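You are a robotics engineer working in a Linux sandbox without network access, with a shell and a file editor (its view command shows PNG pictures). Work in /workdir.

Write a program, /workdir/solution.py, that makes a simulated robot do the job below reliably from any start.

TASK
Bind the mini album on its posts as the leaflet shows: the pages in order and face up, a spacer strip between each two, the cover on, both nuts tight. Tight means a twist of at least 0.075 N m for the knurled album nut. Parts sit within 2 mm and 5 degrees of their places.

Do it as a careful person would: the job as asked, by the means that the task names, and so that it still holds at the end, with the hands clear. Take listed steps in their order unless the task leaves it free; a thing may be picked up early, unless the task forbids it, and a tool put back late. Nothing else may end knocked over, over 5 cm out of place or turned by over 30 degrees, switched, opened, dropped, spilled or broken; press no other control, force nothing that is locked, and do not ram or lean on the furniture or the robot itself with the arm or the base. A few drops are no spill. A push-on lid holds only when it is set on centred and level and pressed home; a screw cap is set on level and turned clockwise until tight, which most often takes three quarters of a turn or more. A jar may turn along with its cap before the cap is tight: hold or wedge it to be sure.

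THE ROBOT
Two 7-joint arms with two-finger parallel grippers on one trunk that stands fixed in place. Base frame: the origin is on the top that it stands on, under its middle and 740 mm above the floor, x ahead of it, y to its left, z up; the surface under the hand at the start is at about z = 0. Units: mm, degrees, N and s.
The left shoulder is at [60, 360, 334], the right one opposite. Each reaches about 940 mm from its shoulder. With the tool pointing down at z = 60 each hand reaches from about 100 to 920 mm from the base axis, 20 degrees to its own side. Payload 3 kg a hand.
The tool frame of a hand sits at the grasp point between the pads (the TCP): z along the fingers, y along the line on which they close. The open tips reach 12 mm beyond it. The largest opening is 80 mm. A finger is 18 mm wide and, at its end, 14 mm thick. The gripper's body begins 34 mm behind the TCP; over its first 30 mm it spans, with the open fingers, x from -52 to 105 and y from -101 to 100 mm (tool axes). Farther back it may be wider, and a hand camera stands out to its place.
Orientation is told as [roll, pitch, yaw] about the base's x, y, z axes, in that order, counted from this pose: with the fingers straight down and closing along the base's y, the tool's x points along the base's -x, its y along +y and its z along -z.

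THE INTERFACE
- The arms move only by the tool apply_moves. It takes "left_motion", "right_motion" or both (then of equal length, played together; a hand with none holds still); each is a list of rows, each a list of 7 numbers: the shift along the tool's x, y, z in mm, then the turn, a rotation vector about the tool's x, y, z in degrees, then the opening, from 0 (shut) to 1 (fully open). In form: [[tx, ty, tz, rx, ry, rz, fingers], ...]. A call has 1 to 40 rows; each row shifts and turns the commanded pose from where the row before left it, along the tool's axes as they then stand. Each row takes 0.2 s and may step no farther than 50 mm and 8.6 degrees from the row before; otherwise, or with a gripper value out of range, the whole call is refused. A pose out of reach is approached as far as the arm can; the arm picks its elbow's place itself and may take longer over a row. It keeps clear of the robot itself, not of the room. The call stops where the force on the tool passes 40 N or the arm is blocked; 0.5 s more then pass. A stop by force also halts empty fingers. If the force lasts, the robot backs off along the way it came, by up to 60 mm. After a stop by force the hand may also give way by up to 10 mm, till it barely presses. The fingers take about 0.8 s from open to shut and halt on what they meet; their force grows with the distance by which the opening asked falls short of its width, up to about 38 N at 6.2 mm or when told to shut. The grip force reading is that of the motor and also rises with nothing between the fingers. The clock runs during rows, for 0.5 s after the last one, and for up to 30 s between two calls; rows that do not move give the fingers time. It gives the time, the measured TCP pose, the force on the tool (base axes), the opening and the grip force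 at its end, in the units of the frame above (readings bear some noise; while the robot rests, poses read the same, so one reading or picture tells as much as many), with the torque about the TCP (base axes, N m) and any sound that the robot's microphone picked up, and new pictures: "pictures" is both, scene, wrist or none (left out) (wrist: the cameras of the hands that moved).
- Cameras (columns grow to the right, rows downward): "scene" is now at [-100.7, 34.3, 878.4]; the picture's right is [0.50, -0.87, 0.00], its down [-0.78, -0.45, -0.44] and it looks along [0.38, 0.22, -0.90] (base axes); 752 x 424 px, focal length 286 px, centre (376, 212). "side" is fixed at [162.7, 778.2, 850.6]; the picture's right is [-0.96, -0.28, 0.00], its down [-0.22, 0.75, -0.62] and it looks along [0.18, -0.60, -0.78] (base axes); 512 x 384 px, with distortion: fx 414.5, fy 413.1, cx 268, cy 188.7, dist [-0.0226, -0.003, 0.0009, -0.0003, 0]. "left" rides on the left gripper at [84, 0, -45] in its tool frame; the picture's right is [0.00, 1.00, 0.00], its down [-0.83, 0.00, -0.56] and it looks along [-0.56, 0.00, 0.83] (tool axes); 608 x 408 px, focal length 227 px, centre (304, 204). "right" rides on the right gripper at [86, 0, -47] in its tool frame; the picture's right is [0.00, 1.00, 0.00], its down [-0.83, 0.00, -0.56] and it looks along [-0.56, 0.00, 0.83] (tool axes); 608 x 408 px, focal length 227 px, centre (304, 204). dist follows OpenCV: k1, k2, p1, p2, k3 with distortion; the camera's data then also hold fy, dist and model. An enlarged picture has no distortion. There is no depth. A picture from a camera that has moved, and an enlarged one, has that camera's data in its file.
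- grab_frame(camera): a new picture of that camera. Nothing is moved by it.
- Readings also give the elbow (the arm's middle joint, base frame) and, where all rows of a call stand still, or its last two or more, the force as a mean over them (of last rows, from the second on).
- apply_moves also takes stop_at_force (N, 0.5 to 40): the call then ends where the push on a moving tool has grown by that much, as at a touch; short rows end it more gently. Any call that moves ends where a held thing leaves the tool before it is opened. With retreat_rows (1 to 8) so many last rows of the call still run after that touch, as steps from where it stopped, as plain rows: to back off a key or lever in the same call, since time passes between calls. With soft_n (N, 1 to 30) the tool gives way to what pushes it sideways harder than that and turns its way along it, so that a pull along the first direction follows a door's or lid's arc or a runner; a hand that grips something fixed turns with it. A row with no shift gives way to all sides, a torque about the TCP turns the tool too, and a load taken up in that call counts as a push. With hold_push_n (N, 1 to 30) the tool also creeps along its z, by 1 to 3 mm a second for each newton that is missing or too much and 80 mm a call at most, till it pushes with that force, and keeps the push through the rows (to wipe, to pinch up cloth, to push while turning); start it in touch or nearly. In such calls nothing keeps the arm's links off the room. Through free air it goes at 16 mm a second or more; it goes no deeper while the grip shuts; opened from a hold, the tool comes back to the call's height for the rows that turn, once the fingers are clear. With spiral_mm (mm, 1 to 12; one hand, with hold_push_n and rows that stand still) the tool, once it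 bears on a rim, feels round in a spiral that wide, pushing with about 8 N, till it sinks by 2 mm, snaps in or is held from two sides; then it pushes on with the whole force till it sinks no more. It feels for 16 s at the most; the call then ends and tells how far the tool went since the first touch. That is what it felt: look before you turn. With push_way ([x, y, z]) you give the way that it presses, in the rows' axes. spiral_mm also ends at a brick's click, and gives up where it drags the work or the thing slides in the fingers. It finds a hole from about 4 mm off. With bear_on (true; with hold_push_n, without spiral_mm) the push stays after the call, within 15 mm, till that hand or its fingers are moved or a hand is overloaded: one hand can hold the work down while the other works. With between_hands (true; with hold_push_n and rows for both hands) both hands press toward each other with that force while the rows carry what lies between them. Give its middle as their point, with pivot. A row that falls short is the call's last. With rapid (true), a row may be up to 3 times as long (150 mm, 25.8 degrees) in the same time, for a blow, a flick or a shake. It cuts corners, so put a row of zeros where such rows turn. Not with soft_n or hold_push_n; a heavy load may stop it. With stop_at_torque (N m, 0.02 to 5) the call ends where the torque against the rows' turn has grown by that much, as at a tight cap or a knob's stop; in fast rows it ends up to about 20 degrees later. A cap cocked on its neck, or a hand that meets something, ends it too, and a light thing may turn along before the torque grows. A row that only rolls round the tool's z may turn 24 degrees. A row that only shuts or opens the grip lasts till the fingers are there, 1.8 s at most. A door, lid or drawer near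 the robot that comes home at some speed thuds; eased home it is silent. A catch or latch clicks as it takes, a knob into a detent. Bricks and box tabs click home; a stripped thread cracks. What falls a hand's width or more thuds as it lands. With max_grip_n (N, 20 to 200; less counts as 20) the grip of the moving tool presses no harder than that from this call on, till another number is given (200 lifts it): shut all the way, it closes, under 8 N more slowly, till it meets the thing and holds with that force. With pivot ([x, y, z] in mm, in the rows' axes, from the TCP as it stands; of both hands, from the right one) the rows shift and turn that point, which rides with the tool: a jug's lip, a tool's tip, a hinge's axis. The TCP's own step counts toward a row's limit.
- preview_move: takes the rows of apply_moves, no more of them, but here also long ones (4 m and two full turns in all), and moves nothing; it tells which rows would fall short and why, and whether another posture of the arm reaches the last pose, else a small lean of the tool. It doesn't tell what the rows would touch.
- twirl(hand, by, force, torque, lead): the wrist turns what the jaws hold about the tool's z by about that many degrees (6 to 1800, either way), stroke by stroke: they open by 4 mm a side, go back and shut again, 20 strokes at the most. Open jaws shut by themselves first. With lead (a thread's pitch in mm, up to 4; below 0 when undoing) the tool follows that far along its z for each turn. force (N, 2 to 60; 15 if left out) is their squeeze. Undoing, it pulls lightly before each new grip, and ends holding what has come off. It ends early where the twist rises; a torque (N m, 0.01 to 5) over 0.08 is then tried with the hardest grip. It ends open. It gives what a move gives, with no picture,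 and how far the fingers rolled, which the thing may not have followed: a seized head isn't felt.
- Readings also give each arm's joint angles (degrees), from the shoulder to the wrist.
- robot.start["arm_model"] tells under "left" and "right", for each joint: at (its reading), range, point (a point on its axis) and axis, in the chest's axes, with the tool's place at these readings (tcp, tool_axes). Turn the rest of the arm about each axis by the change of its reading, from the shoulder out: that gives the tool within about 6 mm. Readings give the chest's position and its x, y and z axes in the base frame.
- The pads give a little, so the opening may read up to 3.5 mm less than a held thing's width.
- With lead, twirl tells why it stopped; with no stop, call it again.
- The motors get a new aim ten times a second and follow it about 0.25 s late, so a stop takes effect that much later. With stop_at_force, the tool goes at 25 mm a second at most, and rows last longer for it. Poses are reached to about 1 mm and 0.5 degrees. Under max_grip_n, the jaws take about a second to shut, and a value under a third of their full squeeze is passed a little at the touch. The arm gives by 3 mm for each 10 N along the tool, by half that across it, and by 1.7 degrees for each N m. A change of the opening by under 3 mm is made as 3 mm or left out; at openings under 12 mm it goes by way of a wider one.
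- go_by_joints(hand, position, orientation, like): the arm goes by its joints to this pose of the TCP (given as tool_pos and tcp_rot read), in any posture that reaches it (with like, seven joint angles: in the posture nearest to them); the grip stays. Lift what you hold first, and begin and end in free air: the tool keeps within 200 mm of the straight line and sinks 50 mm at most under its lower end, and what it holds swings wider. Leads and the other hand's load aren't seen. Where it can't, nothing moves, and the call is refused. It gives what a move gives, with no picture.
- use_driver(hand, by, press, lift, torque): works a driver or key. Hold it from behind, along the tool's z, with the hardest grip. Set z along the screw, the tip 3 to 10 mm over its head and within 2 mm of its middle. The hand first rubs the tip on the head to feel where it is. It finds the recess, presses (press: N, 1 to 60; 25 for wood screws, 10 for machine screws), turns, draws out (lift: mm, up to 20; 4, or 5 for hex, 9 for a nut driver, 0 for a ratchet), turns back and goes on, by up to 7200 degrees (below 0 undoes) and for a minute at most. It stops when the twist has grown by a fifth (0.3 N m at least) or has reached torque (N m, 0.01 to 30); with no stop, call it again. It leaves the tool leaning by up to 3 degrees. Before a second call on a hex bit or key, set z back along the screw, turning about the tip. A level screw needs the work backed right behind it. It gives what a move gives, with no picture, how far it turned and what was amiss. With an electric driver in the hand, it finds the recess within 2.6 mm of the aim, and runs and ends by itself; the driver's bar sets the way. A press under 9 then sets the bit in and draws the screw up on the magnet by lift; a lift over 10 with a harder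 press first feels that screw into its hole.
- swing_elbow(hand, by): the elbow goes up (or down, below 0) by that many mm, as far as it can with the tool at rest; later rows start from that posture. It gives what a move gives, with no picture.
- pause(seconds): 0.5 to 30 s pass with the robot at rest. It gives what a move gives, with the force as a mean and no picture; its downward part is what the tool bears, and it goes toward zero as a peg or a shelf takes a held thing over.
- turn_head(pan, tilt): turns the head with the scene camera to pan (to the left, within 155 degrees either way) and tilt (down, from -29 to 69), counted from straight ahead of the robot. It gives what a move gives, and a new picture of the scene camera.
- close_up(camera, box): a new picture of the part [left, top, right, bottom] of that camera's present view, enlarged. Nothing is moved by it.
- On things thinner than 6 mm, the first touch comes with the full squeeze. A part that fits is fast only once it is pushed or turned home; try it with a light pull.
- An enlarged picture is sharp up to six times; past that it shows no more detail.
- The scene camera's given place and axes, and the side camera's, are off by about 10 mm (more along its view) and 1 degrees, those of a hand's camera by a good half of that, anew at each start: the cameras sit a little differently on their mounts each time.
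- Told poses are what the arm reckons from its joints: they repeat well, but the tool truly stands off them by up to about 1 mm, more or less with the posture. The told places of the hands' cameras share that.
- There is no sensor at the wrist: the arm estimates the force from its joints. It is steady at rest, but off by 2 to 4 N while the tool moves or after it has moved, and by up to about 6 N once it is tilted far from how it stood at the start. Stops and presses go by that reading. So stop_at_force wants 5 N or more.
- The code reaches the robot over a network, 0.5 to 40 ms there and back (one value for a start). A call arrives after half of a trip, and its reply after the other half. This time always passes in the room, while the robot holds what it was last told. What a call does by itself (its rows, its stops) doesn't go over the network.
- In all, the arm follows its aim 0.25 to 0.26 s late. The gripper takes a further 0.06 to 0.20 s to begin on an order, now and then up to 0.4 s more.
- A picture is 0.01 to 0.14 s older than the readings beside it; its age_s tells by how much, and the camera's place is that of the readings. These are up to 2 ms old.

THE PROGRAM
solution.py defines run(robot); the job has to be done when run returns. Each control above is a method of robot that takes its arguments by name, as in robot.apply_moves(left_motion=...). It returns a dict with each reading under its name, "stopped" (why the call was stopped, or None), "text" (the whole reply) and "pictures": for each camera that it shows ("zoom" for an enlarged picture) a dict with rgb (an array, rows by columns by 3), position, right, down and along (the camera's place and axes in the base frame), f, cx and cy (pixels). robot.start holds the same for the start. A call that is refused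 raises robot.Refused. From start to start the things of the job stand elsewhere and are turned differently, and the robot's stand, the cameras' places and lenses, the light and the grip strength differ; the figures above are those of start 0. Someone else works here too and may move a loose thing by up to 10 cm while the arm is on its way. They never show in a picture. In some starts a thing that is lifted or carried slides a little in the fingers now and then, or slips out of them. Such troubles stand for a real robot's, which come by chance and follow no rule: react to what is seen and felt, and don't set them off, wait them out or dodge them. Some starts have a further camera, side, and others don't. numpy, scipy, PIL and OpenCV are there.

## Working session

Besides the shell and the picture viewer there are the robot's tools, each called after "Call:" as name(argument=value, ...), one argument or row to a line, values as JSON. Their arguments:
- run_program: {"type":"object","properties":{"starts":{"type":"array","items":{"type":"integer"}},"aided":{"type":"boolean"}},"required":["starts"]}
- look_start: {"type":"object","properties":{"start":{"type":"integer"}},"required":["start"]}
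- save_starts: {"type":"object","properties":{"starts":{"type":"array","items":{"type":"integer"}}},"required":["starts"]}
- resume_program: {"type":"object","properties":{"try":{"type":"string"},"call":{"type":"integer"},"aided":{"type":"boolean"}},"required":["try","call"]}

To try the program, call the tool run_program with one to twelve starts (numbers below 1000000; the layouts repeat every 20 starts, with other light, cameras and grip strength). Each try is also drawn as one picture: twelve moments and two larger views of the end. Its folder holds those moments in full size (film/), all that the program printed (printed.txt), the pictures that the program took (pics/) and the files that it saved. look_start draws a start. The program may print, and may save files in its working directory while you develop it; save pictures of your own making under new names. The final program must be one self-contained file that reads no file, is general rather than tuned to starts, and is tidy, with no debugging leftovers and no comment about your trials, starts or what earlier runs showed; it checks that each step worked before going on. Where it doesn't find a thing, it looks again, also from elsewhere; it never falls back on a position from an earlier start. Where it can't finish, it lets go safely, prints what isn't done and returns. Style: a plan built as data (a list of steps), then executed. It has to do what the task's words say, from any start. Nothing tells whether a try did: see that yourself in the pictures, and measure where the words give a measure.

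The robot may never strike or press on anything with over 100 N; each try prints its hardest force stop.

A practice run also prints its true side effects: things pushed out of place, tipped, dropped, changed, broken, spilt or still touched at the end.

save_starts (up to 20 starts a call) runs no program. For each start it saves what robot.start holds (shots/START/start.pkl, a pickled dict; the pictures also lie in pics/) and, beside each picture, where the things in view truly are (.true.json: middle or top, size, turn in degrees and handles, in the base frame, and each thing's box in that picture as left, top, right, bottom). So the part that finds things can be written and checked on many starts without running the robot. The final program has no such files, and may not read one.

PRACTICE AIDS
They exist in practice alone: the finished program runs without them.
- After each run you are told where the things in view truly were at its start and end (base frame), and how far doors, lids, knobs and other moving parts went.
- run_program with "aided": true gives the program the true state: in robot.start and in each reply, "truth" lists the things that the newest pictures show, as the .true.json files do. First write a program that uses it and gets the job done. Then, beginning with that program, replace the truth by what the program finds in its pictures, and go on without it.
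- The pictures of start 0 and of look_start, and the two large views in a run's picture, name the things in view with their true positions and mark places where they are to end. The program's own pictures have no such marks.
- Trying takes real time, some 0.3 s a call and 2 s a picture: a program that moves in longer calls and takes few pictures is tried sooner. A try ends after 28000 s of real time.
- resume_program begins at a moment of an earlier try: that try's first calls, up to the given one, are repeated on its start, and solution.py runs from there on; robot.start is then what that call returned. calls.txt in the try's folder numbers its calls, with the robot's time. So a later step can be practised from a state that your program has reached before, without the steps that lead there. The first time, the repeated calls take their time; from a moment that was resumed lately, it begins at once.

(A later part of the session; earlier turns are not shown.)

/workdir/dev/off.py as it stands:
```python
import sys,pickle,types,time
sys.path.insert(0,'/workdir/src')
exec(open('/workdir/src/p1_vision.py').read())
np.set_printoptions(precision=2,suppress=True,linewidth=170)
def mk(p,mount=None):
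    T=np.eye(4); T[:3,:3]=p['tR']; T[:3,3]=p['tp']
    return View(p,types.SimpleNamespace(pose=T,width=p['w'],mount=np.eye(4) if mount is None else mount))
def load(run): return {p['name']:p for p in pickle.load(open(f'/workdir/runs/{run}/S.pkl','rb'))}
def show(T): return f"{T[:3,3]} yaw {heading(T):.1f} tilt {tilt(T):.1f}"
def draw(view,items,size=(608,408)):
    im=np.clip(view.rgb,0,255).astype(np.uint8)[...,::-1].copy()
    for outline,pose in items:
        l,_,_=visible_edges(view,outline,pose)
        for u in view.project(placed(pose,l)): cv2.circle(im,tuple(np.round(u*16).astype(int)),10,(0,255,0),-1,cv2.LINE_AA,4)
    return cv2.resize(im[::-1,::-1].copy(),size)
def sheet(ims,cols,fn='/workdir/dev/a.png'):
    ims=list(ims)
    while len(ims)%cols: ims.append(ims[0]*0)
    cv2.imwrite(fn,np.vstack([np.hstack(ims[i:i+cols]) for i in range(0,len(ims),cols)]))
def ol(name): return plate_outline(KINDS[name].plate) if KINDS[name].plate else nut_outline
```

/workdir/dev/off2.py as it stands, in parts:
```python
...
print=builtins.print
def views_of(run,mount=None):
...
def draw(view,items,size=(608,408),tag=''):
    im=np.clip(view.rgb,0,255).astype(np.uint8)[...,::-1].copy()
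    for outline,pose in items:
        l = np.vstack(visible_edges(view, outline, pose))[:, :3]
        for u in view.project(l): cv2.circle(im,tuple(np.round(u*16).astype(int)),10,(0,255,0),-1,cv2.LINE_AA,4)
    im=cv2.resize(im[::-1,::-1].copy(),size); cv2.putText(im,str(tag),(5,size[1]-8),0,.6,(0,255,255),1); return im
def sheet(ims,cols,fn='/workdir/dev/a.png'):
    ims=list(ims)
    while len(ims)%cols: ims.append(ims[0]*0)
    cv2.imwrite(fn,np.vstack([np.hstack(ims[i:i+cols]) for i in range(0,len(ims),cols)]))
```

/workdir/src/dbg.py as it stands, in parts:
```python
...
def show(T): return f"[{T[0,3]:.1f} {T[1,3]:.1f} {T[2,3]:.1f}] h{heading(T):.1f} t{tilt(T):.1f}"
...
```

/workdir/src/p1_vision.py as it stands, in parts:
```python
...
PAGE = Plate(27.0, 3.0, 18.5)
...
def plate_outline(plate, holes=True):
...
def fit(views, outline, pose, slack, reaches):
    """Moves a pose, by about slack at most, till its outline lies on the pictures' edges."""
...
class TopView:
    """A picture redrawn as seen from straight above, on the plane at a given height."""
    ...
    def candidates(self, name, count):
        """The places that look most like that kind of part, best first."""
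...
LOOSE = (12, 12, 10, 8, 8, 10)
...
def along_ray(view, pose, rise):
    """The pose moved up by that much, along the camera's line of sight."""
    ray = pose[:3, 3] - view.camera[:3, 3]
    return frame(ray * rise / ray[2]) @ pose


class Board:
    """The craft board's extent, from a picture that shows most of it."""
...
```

```bash
cd /workdir && cat src/p3_job.py
```

```text
# --------------------------------------------------------------------------------- job

Load = namedtuple("Load", "name pose")
Pick = namedtuple("Pick", "arm grip rest")
LOOK_RISE = 62.0
CALIBRATION_VIEWS = [
    ((0, 0, 70), (0, 0, 90)), ((0, 35, 60), (0, 30, 90)), ((-55, 10, 60), (0, 0, 90)),
    ((50, 10, 60), (0, 0, 90)), ((0, -15, 80), (0, -20, 90)), ((0, -30, 150), (0, 0, 90)),
    ((0, 0, 70), (0, 0, 175)), ((5, 0, 70), (0, 0, 0)), ((0, 0, 70), (0, 0, -90)),
]


def outline_of(name):
    plate = KINDS[name].plate
    return plate_outline(plate) if plate else nut_outline


def extent(name):
    """The corners of the box around a part, in its own frame."""
    plate = KINDS[name].plate
    if plate is None:
        return corners((-NUT_RADIUS, NUT_RADIUS), (-NUT_RADIUS, NUT_RADIUS), (-NUT_HEIGHT, 0))
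    return corners((-plate.half_width, plate.half_width), (-HALF_LENGTH, HALF_LENGTH), (-plate.thickness, 0))


def size_of(name):
    return np.ptp(extent(name), axis=0)


class Job:
    def __init__(self, robot):
        self.robot = robot
        self.left, self.right = Arm(robot, "left"), Arm(robot, "right")
        self.board = None
        self.album = None
        self.order = None
        self.stack = []
        self.nuts_on = []
        self.known = {name: [] for name in KINDS}
        self.rests = []

    # ---- getting about

    @property
    def floor(self):
        return self.board.height if self.board else 0.0

    def clear(self, arm, way, load=None, over_album=True):
        """Whether the hand keeps off the leaflet and the board, and a load off the album."""
        if self.board is None:
            return True
        for start, end in zip(way, way[1:]):
            step = step_between(start, end)
            for share in np.linspace(0, 1, 7)[1:]:
                pose = nudged(start, np.r_[0, 0, 0, step[3:] * share])
                pose[:3, 3] += share * (end[:3, 3] - start[:3, 3])
                hand = placed(pose, HAND)
                if np.any(hand[:, 0] > self.board.high[0] + 12 + 0.55 * hand[:, 2]) or hand[:, 2].min() < self.floor + 16:
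                    return False
                if load and not over_album and self.over_album(load.name, pose @ load.pose):
                    return False
        return True

    def over_album(self, name, pose, margin=8):
        low, high = extent(name)[[0, -1]]
        local = within(self.album, placed(pose, grid(np.linspace(low[0], high[0], 4), np.linspace(low[1], high[1], 6))))
        return np.any((np.abs(local[..., 0] + PAGE.hole_x) < PAGE.half_width + margin)
                      & (np.abs(local[..., 1]) < HALF_LENGTH + margin))

    def route(self, arm, goal, before=(), after=(), load=None):
        """A way to the goal that the arm can go: up, across and down. None if there is none."""
        start = before[-1] if before else arm.pose
        height = self.floor + (66 if load else 80)
        up, over = at_least(start, height), at_least(goal, height)
        if not self.clear(arm, [over, goal, *after]):
            return None
        lane = self.board.middle[0] + 65 if self.board else 400
        ys = up[1, 3], over[1, 3]
        hubs = [[], [np.clip(360 * arm.outward, min(ys), max(ys))], ys]
        turn = wrapped(heading(over) - heading(up))
        turns = [turn] + [turn - np.copysign(360, turn)] * int(abs(turn) > 25)
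        ways = [[up, *sweep([up, *(frame((lane, y, max(up[2, 3], over[2, 3]))) for y in hub), over], by), goal]
                for by in turns for hub in hubs]
        ways = [way for way in ways if self.clear(arm, way)]
        if load:
            ways.sort(key=lambda way: not self.clear(arm, way, load, over_album=False))
        for way in ways:
            fine, possible = arm.preview([*before, *way, *after])
            if fine or not possible:
                return way if fine else None
        return None

    def travel(self, arm, goal):
        """Goes to the goal with an empty hand, if it can. Tells whether it got there."""
        self.make_room(arm)
        way = self.route(arm, goal)
        return way is not None and not arm.follow(way)

    def make_room(self, arm):
        self.park(self.right if arm is self.left else self.left)

    def park(self, arm):
        if arm.parked:
            return
        goal = tool_frame((330, 620 * arm.outward, 300), (0, 0, 45 * arm.outward))
        for rise in (0, 200, 130):
            up = [at_least(arm.pose, rise)] if rise else []
            way = self.route(arm, goal, before=up)
            if way and not arm.follow(up + way):
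                break
        else:
            arm.rise(60)
            try:
                arm.note(self.robot.go_by_joints(hand=arm.side, position=goal[:3, 3].tolist(),
                                                 orientation=[0, 0, 45 * arm.outward]))
            except self.robot.Refused:
                raise Unfinished(f"the {arm.side} arm finds no way out of the work area") from None
        arm.parked = True

    # ---- preparing

    def withdraw_hands(self):
        for arm in (self.left, self.right):
            high = at_least(arm.pose, 350)
            arm.follow([frame((-30, 0, 0)) @ high, frame((min(0, 420 - high[0, 3]), 0, 0)) @ high])
        self.park(self.left)

    def survey(self):
        for y in (120, -50, 280):
            if self.travel(self.right, tool_frame((380, y, 300), (0, 25, 0))):
                self.overview = self.right.look()
                board = Board(self.overview)
                if board.found:
                    self.board = board
                    self.remember(self.overview, KINDS)
                    debug(f"  board {board.low} {board.high}")  #D
                    if any(self.known[name] for name in PAGE_COLOURS):
                        return
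        raise Unfinished("the craft board with the parts was not found")

    def read_leaflet(self):
        x, y = self.board.middle
        for back, aside, height, pitch in ((30, 0, 280, -45), (0, -70, 270, -45), (50, 60, 250, -50), (0, 0, 330, -38)):
            if self.travel(self.right, tool_frame((x + back, min(y + aside, 230), height), (0, pitch, 0))):
                self.order = leaflet_order(self.right.look(), self.board)
                if self.order:
                    print("The leaflet's order:", ", ".join(self.order))
                    return
        raise Unfinished("the leaflet could not be read")

    def calibrate(self, side):
        """Finds how a hand camera sits, by looking at one page from several sides."""
        arm = getattr(self, side)
        handy = np.array([370, 330 if arm is self.left else -20])
        pages = sorted((name for name in PAGE_COLOURS if self.known[name]),
                       key=lambda name: np.linalg.norm(self.known[name][0][:2, 3] - handy))
        self.make_room(arm)
        for name in (pages[:1] + pages)[:4]:
            views, poses = [], []
            spot = frame(self.where(name)[:3, 3])
            for offset, rpy in CALIBRATION_VIEWS:
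                if self.travel(arm, spot @ tool_frame(offset, rpy)):
                    view = arm.look(placed(self.where(name), extent(name)), margin=12)
                    pose = self.sight(view, name, spot[:3, 3])
                    if pose is not None:
                        views.append(view)
                        poses.append(pose)
            if len(views) >= 4:
                mount, miss = solve_mount(views, poses)
                if miss < 1.2:
                    arm.mount = mount
                    if arm is self.right:
                        self.overview.mount = mount
                        self.board = Board(self.overview)
                        self.remember(self.overview, KINDS)
                    return
        raise Unfinished(f"the {side} hand's camera could not be calibrated")

    def find_album(self):
        """The back has the cover's paper; its posts tell it from the cover."""
        for _ in range(2):
            for back in sorted(self.known["cover"], key=lambda pose: hole_contrast(self.overview, COVER, pose)):
                back = turned_toward(levelled(back), np.eye(4))
                views = self.album_views(back @ frame((COVER.hole_x, 0, 0)))
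                if len(views) < 2:
                    continue
                starts = [raised(back, rise) for rise in (0, -5, 5, -10, -15)]
                back = levelled(best_fit(views, plate_outline(COVER, holes=False), starts,
                                         (8, 8, 8, 0.5, 0.5, 4), (6, 4, 2, 1, 0.6)).pose)
                starts = [back @ frame(rpy=(0, 0, yaw)) @ frame((COVER.hole_x, y, 0))
                          for y in (0, -4, 4, -8, 8) for yaw in (0, 180)]
                posts = best_fit(views, posts_outline(0), starts, (3, 4, 0.01, 0.01, 0.01, 3), (3, 2, 1, 0.6), 0.8)
                debug(f"  back {show(back)} posts {show(posts.pose)} s {posts.support:.2f}")  #D
                debug_draw("album", views, [(posts_outline(0), posts.pose), (plate_outline(COVER, False), back)])  #D
                if posts.support > 0.6:
                    self.album = posts.pose
                    self.board.height = back[2, 3] - COVER.thickness
                    self.known["cover"] = [pose for pose in self.known["cover"] if not self.bound("cover", pose)]
                    self.rests = [turned_toward(levelled(pose), self.album) @ frame((0, 0, -size_of(name)[2]))
                                  for name in PAGE_COLOURS + ["cover"] for pose in self.known[name]]
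                    return
            self.known["cover"] = []
            self.where("cover")
        raise Unfinished("the album back with its posts was not found")

    # ---- keeping track of the loose parts

    def bound(self, name, pose):
        """Whether what was seen at this pose is the album or a part that is on it."""
        if self.album is None:
            return False
        x, y, z = within(self.album, pose[:3, 3])
        if name == "nut":
            return z > self.stack_height and any(np.hypot(x, y - side * HOLE_Y) < 12 for side in self.nuts_on)
        aligned = abs(pose[:3, 1] @ self.album[:3, 1]) > 0.995
        return aligned and abs(x + KINDS[name].plate.hole_x) < 8 and abs(y) < 12 and name in ("spacer", "cover")

    def sightings(self, view, name, around=None, heights=(10,)):
        found = []
        for height in heights:
            top = TopView(view, self.floor + height, self.board, around)
            found += top.sightings(name, 8 if name in ("spacer", "nut") else 4)
        found.sort(key=lambda sighting: -sighting.support)
        poses = []
        for sighting in found:
            if not self.bound(name, sighting.pose) and not any(near(sighting.pose, pose, 20) for pose in poses):
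                poses.append(sighting.pose)
        return poses if name in ("spacer", "nut", "cover") else poses[:1]

    def remember(self, view, names, heights=(10,)):
        for name in names:
            found = self.sightings(view, name, heights=heights)
            if found:
                self.known[name] = found
            debug(f"  seen {name}: " + " | ".join(show(pose) for pose in found))  #D

    def sight(self, view, name, around, heights=(10,)):
        """The pose of the part of that kind that a picture shows nearest to a place."""
        found = self.sightings(view, name, around, heights)
        return min(found, key=lambda pose: np.linalg.norm(pose[:3, 3] - around), default=None)

    def forget(self, name, pose):
        self.known[name] = [other for other in self.known[name] if not near(other, pose, 25)]

    def where(self, name):
        """Where a loose part of that kind was last seen. Looks for one if none is known."""
        x, y = self.board.middle
        lookouts = [(self.right, 30, -50, 300), (self.left, 50, 270, 300), (self.right, 30, -260, 300),
                    (self.right, 60, -50, 190), (self.right, 60, -250, 190), (self.left, 70, 130, 190),
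                    (self.left, 70, 300, 190), (self.right, -40, -130, 230), (self.left, 0, 400, 260)]
        for arm, ahead, aside, height in lookouts:
            if self.known[name]:
                break
            if self.travel(arm, tool_frame((x + ahead, y + aside, height), (0, 25, 0))):
                self.remember(arm.look(), [name], heights=(10, 35))
        if not self.known[name]:
            raise Unfinished(f"no loose {name} was found")
        return self.known[name][0]

    # ---- picking up and putting down

    def grips(self, name, pose, direct, view):
        """Poses of the hand in the part's frame, the most convenient first."""
        width, length, thickness = size_of(name)
        if name == "nut":
            options = [(abs(yaw - 90) / 90, np.linalg.inv(pose) @ tool_frame(pose[:3, 3] + (0, 0, 4), (0, 0, yaw)))
                       for yaw in (90, 135, 45, 0, 180, -45, -90)]
        else:
            depth = 1.5 if direct else 3.0
            leans = (0,) if direct else (0, 15, 30, -10)
            offsets = (0, -15, 15, -28, 28) + ((-42, 42) if name == "spacer" or not direct else ())
            offsets += () if direct else (-50, 50)
            options = [(abs(offset) / 30 + abs(lean) / 12 + abs(wrapped(heading(pose) + yaw - 45)) / 400,
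                        tool_frame((0, offset, TIP - thickness - depth), (0, lean, yaw)))
                       for lean, offset, yaw in product(leans, offsets, (90, -90))]
        if view is not None:
            grey = board_grey(view, self.board)
            beside = np.linspace(width / 2 + 3, width / 2 + 21, 8)
            prints = grid(np.linspace(-10, 10, 9), np.r_[-beside, beside], TIP - 2)
            options = [(cost + 8 * stands_out(*tones(view.colours(points), grey))[view.shows(points)].sum() / 144, grip)
                       for cost, grip in options for points in [placed(pose @ grip, prints)]]
        return [grip for _, grip in sorted(options, key=lambda option: option[0])]

    def free_rests(self):
        taken = [pose for poses in self.known.values() for pose in poses]
        return [rest for rest in self.rests if not any(near(rest, pose, 60) for pose in taken)]

    def choose(self, name, pose, target, view=None, arms=None):
        """An arm and a grip with which the part gets to its target, or else to a free rest."""
        rests = sorted(self.free_rests(), key=lambda rest: np.linalg.norm(rest[:2, 3] - (350, 0)))[:2]
        for arm, direct in ((self.right, True), (self.left, False), (self.right, False)):
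            if arms and arm not in arms:
                continue
            self.make_room(arm)
            for grip in self.grips(name, pose, direct, view):
                hand, load = pose @ grip, Load(name, np.linalg.inv(grip))
                above = raised(hand, LOOK_RISE)
                if direct:
                    goals = [(None, goal) for goal in target(load)]
                else:
                    goals = [(rest, rest @ frame((0, 0, size_of(name)[2]), (0, 0, yaw)) @ grip)
                             for rest in rests for yaw in ((0, -25, 25, 180) if name != "spacer" else (0, 180, -20, 160))]
< truncated lines 305-388 >
...ith this grip")
        self.carry(arm, way)

    def check_load(self, arm):
        if "left the tool" in (arm.reply["stopped"] or "") or arm.width < size_of(arm.load.name)[0] - 6:
            self.lost(arm)

    def lost(self, arm):
        """Looks for what has slipped out of the fingers."""
        name, last = arm.load.name, arm.pose @ arm.load.pose
        debug(f"  LOST {name} at {show(last)} t {arm.reply['time']}")  #D
        arm.load = None
        arm.jaws(FULL_OPENING)
        arm.follow([at_least(arm.pose, self.floor + 90)])
        for back, rpy in product((0, 50), ((0, 25, 0), (0, 10, 0), (0, 10, 90), (0, 25, -90))):
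            spot = tool_frame((*last[:2, 3], self.floor + 170), rpy) @ frame((-40 + back, 0, 0))
            if self.travel(arm, spot):
                view = arm.look()
                pose = self.sight(view, name, last[:3, 3], (6, 20, 40))
                debug_draw("lost_" + name, [view], [] if pose is None else [(outline_of(name), pose)])  #D
                debug("  fell to " + ("?" if pose is None else show(pose)) + truth_of(name, last))  #D
                if pose is not None:
                    self.forget(name, pose)
                    self.known[name].insert(0, pose)
                break
        raise Mishap(f"the {name} slipped out of the fingers")

    def measure_load(self, arm):
        """Finds how the part sits in the fingers."""
        name, expected = arm.load.name, arm.pose @ arm.load.pose
        points = placed(expected, extent(name))
        views = [arm.look(points)]
        if name != "nut":
            far = points[np.argsort(within(arm.pose, points)[:, 0])[:4]]
            views.append(arm.look(np.vstack([far, far + 0.35 * (expected[:3, 3] - far.mean(0))])))
        slides = [(0, 0, 0)] + sorted(product((0, -6, 6, -12, 12, -20, 20), (0, 4), (0, -8, 8, -18, 18)),
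                                      key=lambda s: abs(s[0]) + abs(s[1]) + abs(s[2]))[1:]
        starts = [arm.pose @ frame((x, 0, TIP - 3 + z), (0, pitch, 0)) @ frame((0, 0, 3 - TIP)) @ arm.load.pose
                  for x, z, pitch in slides]
        slack = (5, 5, 3, 8, 8, 5) if name != "nut" else (3, 3, 3, 5, 5, 0.01)
        pose, share = best_fit(views, outline_of(name), starts, slack, (4, 2, 1, 0.6, 0.4), 0.8 if name != "nut" else 0.62)
        debug(f"  held {name} s {share:.2f} change {step_between(expected, pose).round(2)} at {show(pose)}" + truth_of(name, pose))  #D
        debug_draw("held_" + name, views, [(outline_of(name), pose)])  #D
        if share < 0.5:
            arm.follow([arm.pose])
            self.check_load(arm)
            raise Mishap(f"the {name} can't be made out in the fingers")
        arm.load = Load(name, np.linalg.inv(arm.pose) @ pose)
        return pose

    def put_down(self, arm, place):
        """Lays the load down so that it lies at that pose, or on whatever is lower there."""
        name = arm.load.name
        self.carry_to(arm, raised(place @ np.linalg.inv(arm.load.pose), 25))
        try:
            self.measure_load(arm)
        except Mishap:
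            if arm.load is None:
                raise
        goal = raised(place @ np.linalg.inv(arm.load.pose), 12)
        if not (arm.preview([goal, raised(goal, -12)])[0] and self.clear(arm, [arm.pose, goal, raised(goal, -12)])):
            goal = raised(arm.pose, -10)
        self.carry(arm, [goal], 10)
        lowest = placed(arm.pose @ arm.load.pose, extent(name))[:, 2].min()
        arm.lower(lowest - self.floor + 2, 6)
        pose = arm.pose @ arm.load.pose
        self.let_go(arm)
        self.known[name].insert(0, levelled(pose))

    def let_go(self, arm):
        name, arm.load = arm.load.name, None
        arm.rise(0.6)
        arm.jaws(size_of(name)[0] + 10)
        arm.follow([raised(arm.pose, 15), at_least(raised(arm.pose, 15), self.floor + 80)], 15)
        arm.opening = FULL_OPENING

    def set_aside(self, arm):
        """Frees a hand that still holds something."""
        if arm.load is None:
            return
        name = arm.load.name
        arm.follow([at_least(arm.pose, self.floor + 76)], 10)
        for rest in sorted(self.free_rests(), key=lambda rest: np.linalg.norm(rest[:3, 3] - arm.pose[:3, 3])):
            place = turned_toward(rest, arm.pose @ arm.load.pose) @ frame((0, 0, size_of(name)[2]))
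            try:
                self.put_down(arm, place)
            except Mishap:
                pass
            if arm.load is None:
                return
        arm.lower(arm.pose[2, 3] - self.floor - TIP, 6)
        self.let_go(arm)

    def persist(self, attempt, times=10):
        for _ in range(times):
            try:
                return attempt()
            except Mishap as mishap:
                print("  Trying again:", mishap)
                for arm in (self.left, self.right):
                    self.set_aside(arm)
        raise Unfinished("it went wrong too often")

    # ---- threading the parts

    @property
    def stack_height(self):
        return sum(size_of(name)[2] for name in self.stack)

    def seat(self, name):
        plate = KINDS[name].plate
        return self.album @ frame((-plate.hole_x, 0, self.stack_height + plate.thickness))

    def album_views(self, album):
        """Two pictures along the posts, from either side of their line."""
        arm, views = self.right, []
        arm.opening = FULL_OPENING
        album = turned_toward(album, np.eye(4))
        points = placed(album, np.vstack([corners((-46, 9), (-HALF_LENGTH, HALF_LENGTH), (self.stack_height,)),
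                                          corners((0,), (-HOLE_Y, HOLE_Y), (POST_HEIGHT,))]))
        for x in (-30, 32):
            for y in (0, -20, -40):
                if self.travel(arm, album @ tool_frame((x, y, POST_HEIGHT + 38), (0, 0, 90))):
                    views.append(arm.look(points, margin=8))
                    break
        return views

    def measure_posts(self, views, height):
        posts = fit(views, posts_outline(height), self.album, (0.7, 0.7, 0.01, 0.01, 0.01, 0.7), (2, 1.2, 0.7, 0.5))
        debug(f"  posts {show(posts.pose)} s {posts.support:.2f}" + truth_of("back", posts.pose))  #D
        if posts.support > 0.45:
            self.album = posts.pose

    def bind(self, name):
        self.persist(lambda: self.try_to_bind(name))
        self.stack.append(name)

    def bind_page(self, number):
        self.bind(self.order[number])

    def try_to_bind(self, name):
        def seated_hand(load):
            seat = self.seat(name)
            seats = [seat, seat @ frame(rpy=(0, 0, 180))] if name == "spacer" else [seat]
            hands = [seat @ np.linalg.inv(load.pose) for seat in seats]
            return [raised(hand, 2) for hand in hands if abs(wrapped(heading(hand) - 90)) < 90]

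        self.fetch(name, seated_hand)
        self.thread(name)
        self.check_seated(name)

    def thread(self, name):
        arm, thickness = self.right, size_of(name)[2]
        seat = self.seat(name)
        if name == "spacer" and abs(wrapped(heading(seat @ np.linalg.inv(arm.load.pose)) - 90)) > 90:
            seat = seat @ frame(rpy=(0, 0, 180))
        travel = POST_HEIGHT - self.stack_height

        def hand_at(gap):
            return raised(seat, travel + gap) @ np.linalg.inv(arm.load.pose)

        self.carry_to(arm, hand_at(9))
        for _ in range(3):
            self.measure_load(arm)
            if tilt(hand_at(0)) > 8 or not arm.preview([hand_at(6), hand_at(3 - travel)])[0]:
                raise Mishap(f"the {name} has shifted too far in the fingers")
            arm.settle(hand_at(5), 0.6, 0.5)
            arm.settle(hand_at(2))
            self.check_load(arm)
            debug(f"  aligned off {step_between(hand_at(2), arm.pose).round(2)}")  #D
            before = arm.load.pose
            arm.lower(arm.pose[2, 3] - hand_at(-thickness - 3)[2, 3], 7)
            self.check_load(arm)
            pose = self.measure_load(arm)
            ends = within(self.album, placed(pose, [(KINDS[name].plate.hole_x, s * HOLE_Y, -thickness) for s in (-1, 1)]))
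            debug(f"  engaged {ends.round(1).tolist()} F {arm.reply['right_force']}")  #D
            if ends[:, 2].max() < POST_HEIGHT - 3 and np.hypot(ends[:, 0], np.abs(ends[:, 1]) - HOLE_Y).max() < 2.5:
                break
            self.carry(arm, [raised(arm.pose, 16)], 6)
        else:
            raise Mishap(f"the {name}'s holes did not find the posts")
        for force in (8, 13, 18):
            gap = arm.lower(arm.pose[2, 3] - hand_at(-travel)[2, 3] + 1.5, force) - 1.5
            debug(f"  lowered gap {gap:.1f} F {arm.reply['right_force']}")  #D
            if gap < (2.5 + TRINKET_HEIGHT + 1.5 if name == "spacer" else 2.5) or arm.width < size_of(name)[0] - 6:
                break
        self.let_go(arm)

    def check_seated(self, name):
        """Makes sure that the part lies flat on the stack, pressing it down if it hangs."""
        arm, plate = self.right, KINDS[name].plate
        for _ in range(3):
            views = self.album_views(self.album)
            seat, spine = self.seat(name), frame((plate.hole_x, 0, 0))
            starts = [seat @ spine @ frame((0, 0, rise), (0, -droop, 0)) @ np.linalg.inv(spine)
                      for rise, droop in ((0, 0), (4, 0), (5, 6), (10, 12), (18, 15), (26, 15), (12, 0))]
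            outline = plate_outline(plate, holes=False)
            pose, share = best_fit(views, outline, starts, (1, 1, 3, 3, 3, 1), (3, 2, 1, 0.6), 0.8)
            off = within(seat @ spine, (pose @ spine)[:3, 3])
            self.measure_posts(views, self.stack_height + plate.thickness + max(0, off[2]))
            debug(f"  top {name} s {share:.2f} off {off.round(2)} tilt {tilt(pose):.1f}" + truth_of(name, pose))  #D
            debug_draw("top_" + name, views, [(outline, pose), (posts_outline(self.stack_height + plate.thickness), self.album)])  #D
            if share > 0.6 and np.hypot(*off[:2]) < 2 and abs(off[2]) < 1.8 and tilt(pose) < 3.5:
                return
            self.press_spine()
        raise Unfinished(f"the {name} does not lie flat on the stack")

    def press_spine(self):
        arm = self.right
        arm.opening = 0
        for y in (0, -15):
            if self.travel(arm, turned_toward(self.album @ frame((6, 0, 0)), np.eye(4))
                           @ tool_frame((0, y, POST_HEIGHT + TIP + 3), (0, 0, 90))):
                arm.lower(POST_HEIGHT + 3 - self.stack_height, 9)
                arm.follow([at_least(arm.pose, self.floor + 80)], 15)
                return

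    # ---- the nuts

    def screw_on(self, side):
        self.persist(lambda: self.try_to_screw(side))

    def try_to_screw(self, side):
        arm = self.right

        def nut_at(height):
            return frame(placed(self.album, (0, side * HOLE_Y, height + NUT_HEIGHT)))

        def hand_over(height, yaw):
            return nut_at(height) @ tool_frame((0, 0, 4), (0, 0, yaw))

        self.fetch("nut", lambda load: [hand_over(POST_HEIGHT, yaw) for yaw in (90, 135)])
        for yaw in (90, 135, 160):
            strokes = [hand_over(self.stack_height, yaw - by) for by in (0, 50, 95)]
            if self.route(arm, hand_over(POST_HEIGHT + 8, yaw), after=strokes, load=arm.load):
                break
        self.carry_to(arm, hand_over(POST_HEIGHT + 8, yaw))
        pose = self.measure_load(arm)
        if tilt(pose) > 5 or np.hypot(*arm.load.pose[:2, 3]) > 1.5:
            raise Mishap("the nut has shifted in the fingers")
        upright = hand_over(0, yaw)
        for gap, mm in ((5, 0.6), (2, 0.3)):
            upright[:3, 3] = nut_at(POST_HEIGHT + gap)[:3, 3] - upright[:3, :3] @ arm.load.pose[:3, 3]
            arm.settle(upright, mm)
        self.check_load(arm)
        left = arm.lower(7, 6)
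        debug(f"  nut down left {left:.1f} {show(arm.pose @ arm.load.pose)} post {nut_at(POST_HEIGHT)[:3, 3].round(1)}")  #D
        self.check_load(arm)
        arm.load = None
        height = POST_HEIGHT - 1
        for by in [360] + [720] * 7:
            arm.note(self.robot.twirl(hand=arm.side, by=by, force=15, torque=0.15, lead=THREAD_PITCH))
            arm.opening = arm.width
            debug(f"  twirl {show(arm.pose)} {arm.reply['stopped']} | {arm.reply['text'].split('head pan')[-1]!r} T {arm.reply['right_ft_torque']}")  #D
            height -= THREAD_PITCH * arm.reply["fingers rolled"] / 360
            view = arm.look(placed(nut_at(height), extent("nut")))
            pose, share = fit([view], nut_outline, nut_at(height), (0.4, 0.4, 4, 0.5, 0.5, 0.01), (3, 2, 1, 0.6, 0.4))
            debug(f"  nut s {share:.2f} {within(self.album, pose[:3, 3]).round(2)} expected {height + NUT_HEIGHT:.1f}" + truth_of("nut", pose))  #D
            debug_draw("nut", [view], [(nut_outline, pose)])  #D
            if arm.reply["fingers rolled"] < by - 20:
                break
            arm.settle(hand_over(height, yaw), 0.5, 0.5)
        self.nuts_on.append(side)
        arm.rise(30)
        self.measure_posts(self.album_views(self.album), self.stack_height)

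    def clear_hands(self):
        for arm in (self.left, self.right):
            self.set_aside(arm)
            self.park(arm)


Step = namedtuple("Step", "what action arguments")


def build_plan():
    plan = [
        Step("draw the hands back", Job.withdraw_hands, ()),
        Step("find the board and the parts", Job.survey, ()),
        Step("read the leaflet", Job.read_leaflet, ()),
        Step("calibrate the right camera", Job.calibrate, ("right",)),
        Step("calibrate the left camera", Job.calibrate, ("left",)),
        Step("find the posts", Job.find_album, ()),
    ]
    for number in range(len(PAGE_COLOURS)):
        if number:
            plan.append(Step(f"put on spacer {number}", Job.bind, ("spacer",)))
        plan.append(Step(f"put on page {number + 1}", Job.bind_page, (number,)))
    return plan + [
        Step("put on the cover", Job.bind, ("cover",)),
        Step("screw the first nut tight", Job.screw_on, (-1,)),
        Step("screw the second nut tight", Job.screw_on, (1,)),
        Step("clear the hands", Job.clear_hands, ()),
    ]


def run(robot):
    debug_start(robot)  #D
    job, plan = Job(robot), build_plan()
    for number, step in enumerate(plan):
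        print(f"Step {number + 1}: {step.what}")
        debug(f"  t {job.right.reply['time']:.0f} {job.left.reply['time']:.0f}")  #D
        try:
            step.action(job, *step.arguments)
        except (Unfinished, Mishap, robot.Refused) as trouble:
            print("Stopped:", trouble)
            print("Not done:", "; ".join(step.what for step in plan[number:]))
            try:
                job.clear_hands()
            except (Unfinished, Mishap, robot.Refused) as trouble:
                print("The hands could not be cleared:", trouble)
            return
    print("The album is bound.")
```

```bash
cd /workdir && sed -n 300,392p src/p3_job.py; cat dev/off2.py dev/t3.py dev/t1.py; ls dev runs
```

```text
                if direct:
                    goals = [(None, goal) for goal in target(load)]
                else:
                    goals = [(rest, rest @ frame((0, 0, size_of(name)[2]), (0, 0, yaw)) @ grip)
                             for rest in rests for yaw in ((0, -25, 25, 180) if name != "spacer" else (0, 180, -20, 160))]
                way = goals and self.route(arm, above, after=[hand])
                for rest, goal in goals if way else []:
                    if self.route(arm, goal, before=[*way, hand], load=load):
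                        debug(f"  choice {arm.side} grip {step_between(tool_frame((0, 0, 0), (0, 0, 90)), grip).round()} direct {direct} goal {show(goal)}")  #D
                        return Pick(arm, grip, None if direct else goal @ load.pose)
        return None

    def fetch(self, name, target):
        """Ends with the part in the right hand, held so that it can go to its target."""
        for _ in range(4):
            pick = self.pick_up(name, target)
            if pick.rest is None:
                return
            self.put_down(pick.arm, pick.rest)
        raise Mishap("no good grip was found")

    def pick_up(self, name, target):
        pose, (width, _, thickness) = self.where(name), size_of(name)
        pick = self.choose(name, pose, target)
        for _ in range(3):
            if pick is None:
                self.forget(name, pose)
                raise Mishap(f"the {name} lies out of reach")
            arm = pick.arm
            arm.opening = FULL_OPENING
            if not self.travel(arm, raised(pose @ pick.grip, LOOK_RISE)):
                raise Mishap("the way to it was blocked")
            view = arm.look(placed(pose, extent(name)), margin=12)
            seen = self.sight(view, name, pose[:3, 3], (pose[2, 3] - self.floor,))
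            if seen is None:
                view = arm.look()
                seen = self.sight(view, name, pose[:3, 3], (10, 30))
            self.forget(name, pose)
            if seen is None:
                raise Mishap(f"the {name} is not where it was")
            seen = turned_toward(seen, pose) if name == "spacer" else seen
            debug(f"  look {name} {show(seen)}" + truth_of(name, seen))  #D
            self.forget(name, seen)
            self.known[name].insert(0, seen)
            stayed, pose = near(seen, pose, 20, 15), seen
            pick = (stayed and self.choose(name, pose, target, view, [arm])) or self.choose(name, pose, target)
            if stayed and pick and pick.arm is arm:
                break
        else:
            raise Mishap(f"the {name} keeps moving")

        arm.opening = width + 14
        way = self.route(arm, raised(pose @ pick.grip, 20)) if not near(arm.pose, raised(pose @ pick.grip, LOOK_RISE), 40, 20) else None
        arm.follow(way or [raised(pose @ pick.grip, 40), raised(pose @ pick.grip, 20)], 25)
        views = [view, arm.look(placed(pose, extent(name)))]
        slack = (3, 3, 4, 3, 3, 3) if name != "nut" else (3, 3, 4, 0.5, 0.5, 0.01)
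        pose, _ = fit(views, outline_of(name), pose, slack, (3, 2, 1, 0.6))
        debug(f"  close {name} {show(pose)} s {support(views[1:], outline_of(name), pose):.2f}" + truth_of(name, pose))  #D
        debug_draw("pick_" + name, views, [(outline_of(name), pose)])  #D
        if support(views[1:], outline_of(name), pose) < 0.5:
            arm.rise(LOOK_RISE - 20)
            raise Mishap(f"the {name} has moved")
        hand = (levelled(pose) if tilt(pose) < 2.5 else pose) @ pick.grip
        arm.settle(raised(hand, 13), 0.5 if name == "nut" else 1.0, 1.0)
        flat = name != "nut" and pose[2, 3] - thickness < self.floor + 2.5
        arm.lower(arm.pose[2, 3] - hand[2, 3] + 1.5 * flat, 7)
        overlap = -within(pose, placed(arm.pose, (0, 0, TIP)))[2]
        if overlap > 1.5:
            arm.jaws(0)
        debug(f"  grip overlap {overlap:.1f} width {arm.width} hand {show(arm.pose)}")  #D
        if abs(arm.width - width + 1) > 3.5:
            arm.jaws(width + 14)
            arm.rise(LOOK_RISE)
            raise Mishap(f"the fingers did not get hold of the {name}")
        self.forget(name, pose)
        arm.load = Load(name, np.linalg.inv(arm.pose) @ pose)
        self.carry(arm, [raised(arm.pose, 25)], 10)
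        return pick

    def carry(self, arm, way, pace=25):
        stopped = arm.follow(way, pace)
        self.check_load(arm)
        if stopped:
            raise Mishap("the move was stopped: " + stopped)

    def carry_to(self, arm, goal):
        way = self.route(arm, goal, load=arm.load)
        if way is None:
            raise Mishap("there is no way with this grip")
        self.carry(arm, way)

    def check_load(self, arm):
        if "left the tool" in (arm.reply["stopped"] or "") or arm.width < size_of(arm.load.name)[0] - 6:
import sys,types
src=''.join(open(f'/workdir/src/{n}.py').read() for n in ('p1_vision','p2_arm','p3_job','dbg'))
exec(src)
_D['echo']=True
print=builtins.print
def views_of(run,mount=None):
    out=[]
    with open(f'/workdir/runs/{run}/views.pkl','rb') as f:
        while True:
            try: p=pickle.load(f)
            except EOFError: break
            out.append(p)
    class L:
        def __len__(s): return len(out)
        def __getitem__(s,i):
            p=dict(out[i]); p['rgb']=cv2.imdecode(p['rgb'],1)
            m=p['mount'] if mount is None or p['side']!='right' else mount
            v=View(p,types.SimpleNamespace(pose=p['pose'],width=p['width'],mount=m)); v.truth=p['truth']; v.side=p['side']; return v
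    return L()
def draw(view,items,size=(608,408),tag=''):
    im=np.clip(view.rgb,0,255).astype(np.uint8)[...,::-1].copy()
    for outline,pose in items:
        l = np.vstack(visible_edges(view, outline, pose))[:, :3]
        for u in view.project(l): cv2.circle(im,tuple(np.round(u*16).astype(int)),10,(0,255,0),-1,cv2.LINE_AA,4)
    im=cv2.resize(im[::-1,::-1].copy(),size); cv2.putText(im,str(tag),(5,size[1]-8),0,.6,(0,255,255),1); return im
def sheet(ims,cols,fn='/workdir/dev/a.png'):
    ims=list(ims)
    while len(ims)%cols: ims.append(ims[0]*0)
    cv2.imwrite(fn,np.vstack([np.hstack(ims[i:i+cols]) for i in range(0,len(ims),cols)]))
exec(open('/workdir/dev/off2.py').read())
V=views_of('011_start1'); b=Board(V[0]); vs=[];ps=[]
for i in range(2,11):
    t=time.time();v=V[i]; top=TopView(v,10,b,np.array([343,-20,21]))
    f=top.sightings('blue',4); print(i,[(show(x.pose),round(x.support,2)) for x in f],round(time.time()-t,2))
    vs.append(v);ps.append(f[0].pose)
m,miss=solve_mount(vs,ps); np.save('/tmp/m1.npy',m)
for sel in ([0,1,2,3,6,7],[0,1,2,6,7],[1,2,3,4,6,7],[0,2,3,5,6,7]): solve_mount([vs[i] for i in sel],[ps[i] for i in sel])
exec(open('/workdir/dev/off.py').read())
for s in (0,2,6,7,10,11,18,19):
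    S=load(f'009_start{s}'); v=mk(S['sM']); t=time.time()
    b=Board(v,6); print(s,'board',b.low,b.high)
    top=TopView(v,15,b)
    for name in KINDS:
        f=top.sightings(name,8 if name in('spacer','nut') else 4)
        print('  ',name,' | '.join(f"{x.pose[:3,3].round()} {heading(x.pose):.0f} t{tilt(x.pose):.0f} s{x.support:.2f}"+(f" h{hole_contrast(v,KINDS[name].plate,x.pose):.2f}" if name!='nut' else '') for x in f))
    print(time.time()-t)
dev:
a.png
b.png
c.png
col.py
exp2.py
exp3.py
exp4.py
exp5.py
fit0.py
fitnut.py
geo.py
layouts.py
lib0.py
lib1.py
m0.png
m1.png
mont.py
off.py
off2.py
t1.py
t2.py
t3.py

runs:
002_start0
003_start0
003_start17
003_start19
003_start6
003_start8
004_start0
005_start0
006_start0
007_start0
008_start0
008_start1
008_start2
008_start3
008_start4
008_start5
009_start0
009_start10
009_start11
009_start18
009_start19
009_start2
009_start6
009_start7
010_start1
011_start1
```

```bash
cd /workdir && cat > dev/t4.py <<'E'
exec(open('/workdir/dev/off2.py').read())
V=views_of('011_start1'); b=Board(V[0])
ims=[]
for i in (8,9,10):
    v=V[i]; top=TopView(v,10,b,np.array([343,-20,21]))
    c=top.candidates('blue',4)
    print(i,[show(p) for p in c])
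    for p in c[:1]:
        starts = [along_ray(v, p, rise) for rise in (0, 10, -8)]
        for s in starts:
            r=fit([v], plate_outline(PAGE, holes=False), s, LOOSE, (7, 4, 2)); print('  ',show(s),show(r.pose),r.support)
            ims.append(draw(v,[(plate_outline(PAGE),s),(plate_outline(PAGE),r.pose)],tag=i))
sheet(ims,3)
E
python3 dev/t4.py
```

```text
8 ['[329.0 -28.0 10.0] h-0.0 t0.0', '[329.0 18.0 10.0] h-0.0 t0.0', '[295.0 22.0 10.0] h-90.0 t0.0', '[295.0 -60.0 10.0] h-90.0 t0.0']
   [329.0 -28.0 10.0] h-0.0 t0.0 [332.1 -25.3 13.0] h-0.5 t6.9 0.609375
   [336.6 -27.9 20.0] h-0.0 t0.0 [338.6 -20.5 22.4] h-0.3 t0.4 1.0
   [322.9 -28.1 2.0] h-0.0 t0.0 [328.1 -28.9 7.1] h-0.4 t11.7 0.5875
9 ['[351.0 -28.0 10.0] h-0.0 t0.0', '[351.0 18.0 10.0] h-0.0 t0.0', '[385.0 -62.0 10.0] h-90.0 t0.0', '[385.0 24.0 10.0] h-90.0 t0.0']
   [351.0 -28.0 10.0] h-0.0 t0.0 [346.9 -23.6 13.9] h-0.2 t6.7 0.609375
   [344.2 -27.4 20.0] h-0.0 t0.0 [345.7 -22.5 16.0] h-0.2 t4.9 0.609375
   [356.4 -28.5 2.0] h-0.0 t0.0 [353.1 -30.8 2.8] h-0.3 t19.3 0.58125
10 ['[341.0 -22.0 10.0] h-0.0 t0.0', '[341.0 -68.0 10.0] h-0.0 t0.0', '[375.0 10.0 10.0] h-90.0 t0.0', '[307.0 10.0 10.0] h-90.0 t0.0']
   [341.0 -22.0 10.0] h-0.0 t0.0 [341.6 -18.9 19.2] h-1.4 t10.0 0.409375
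   [341.2 -15.2 20.0] h-0.0 t0.0 [341.7 -21.3 22.8] h-0.3 t0.4 1.0
   [340.8 -27.5 2.0] h-0.0 t0.0 [340.9 -19.4 17.9] h-2.4 t9.8 0.590625
```

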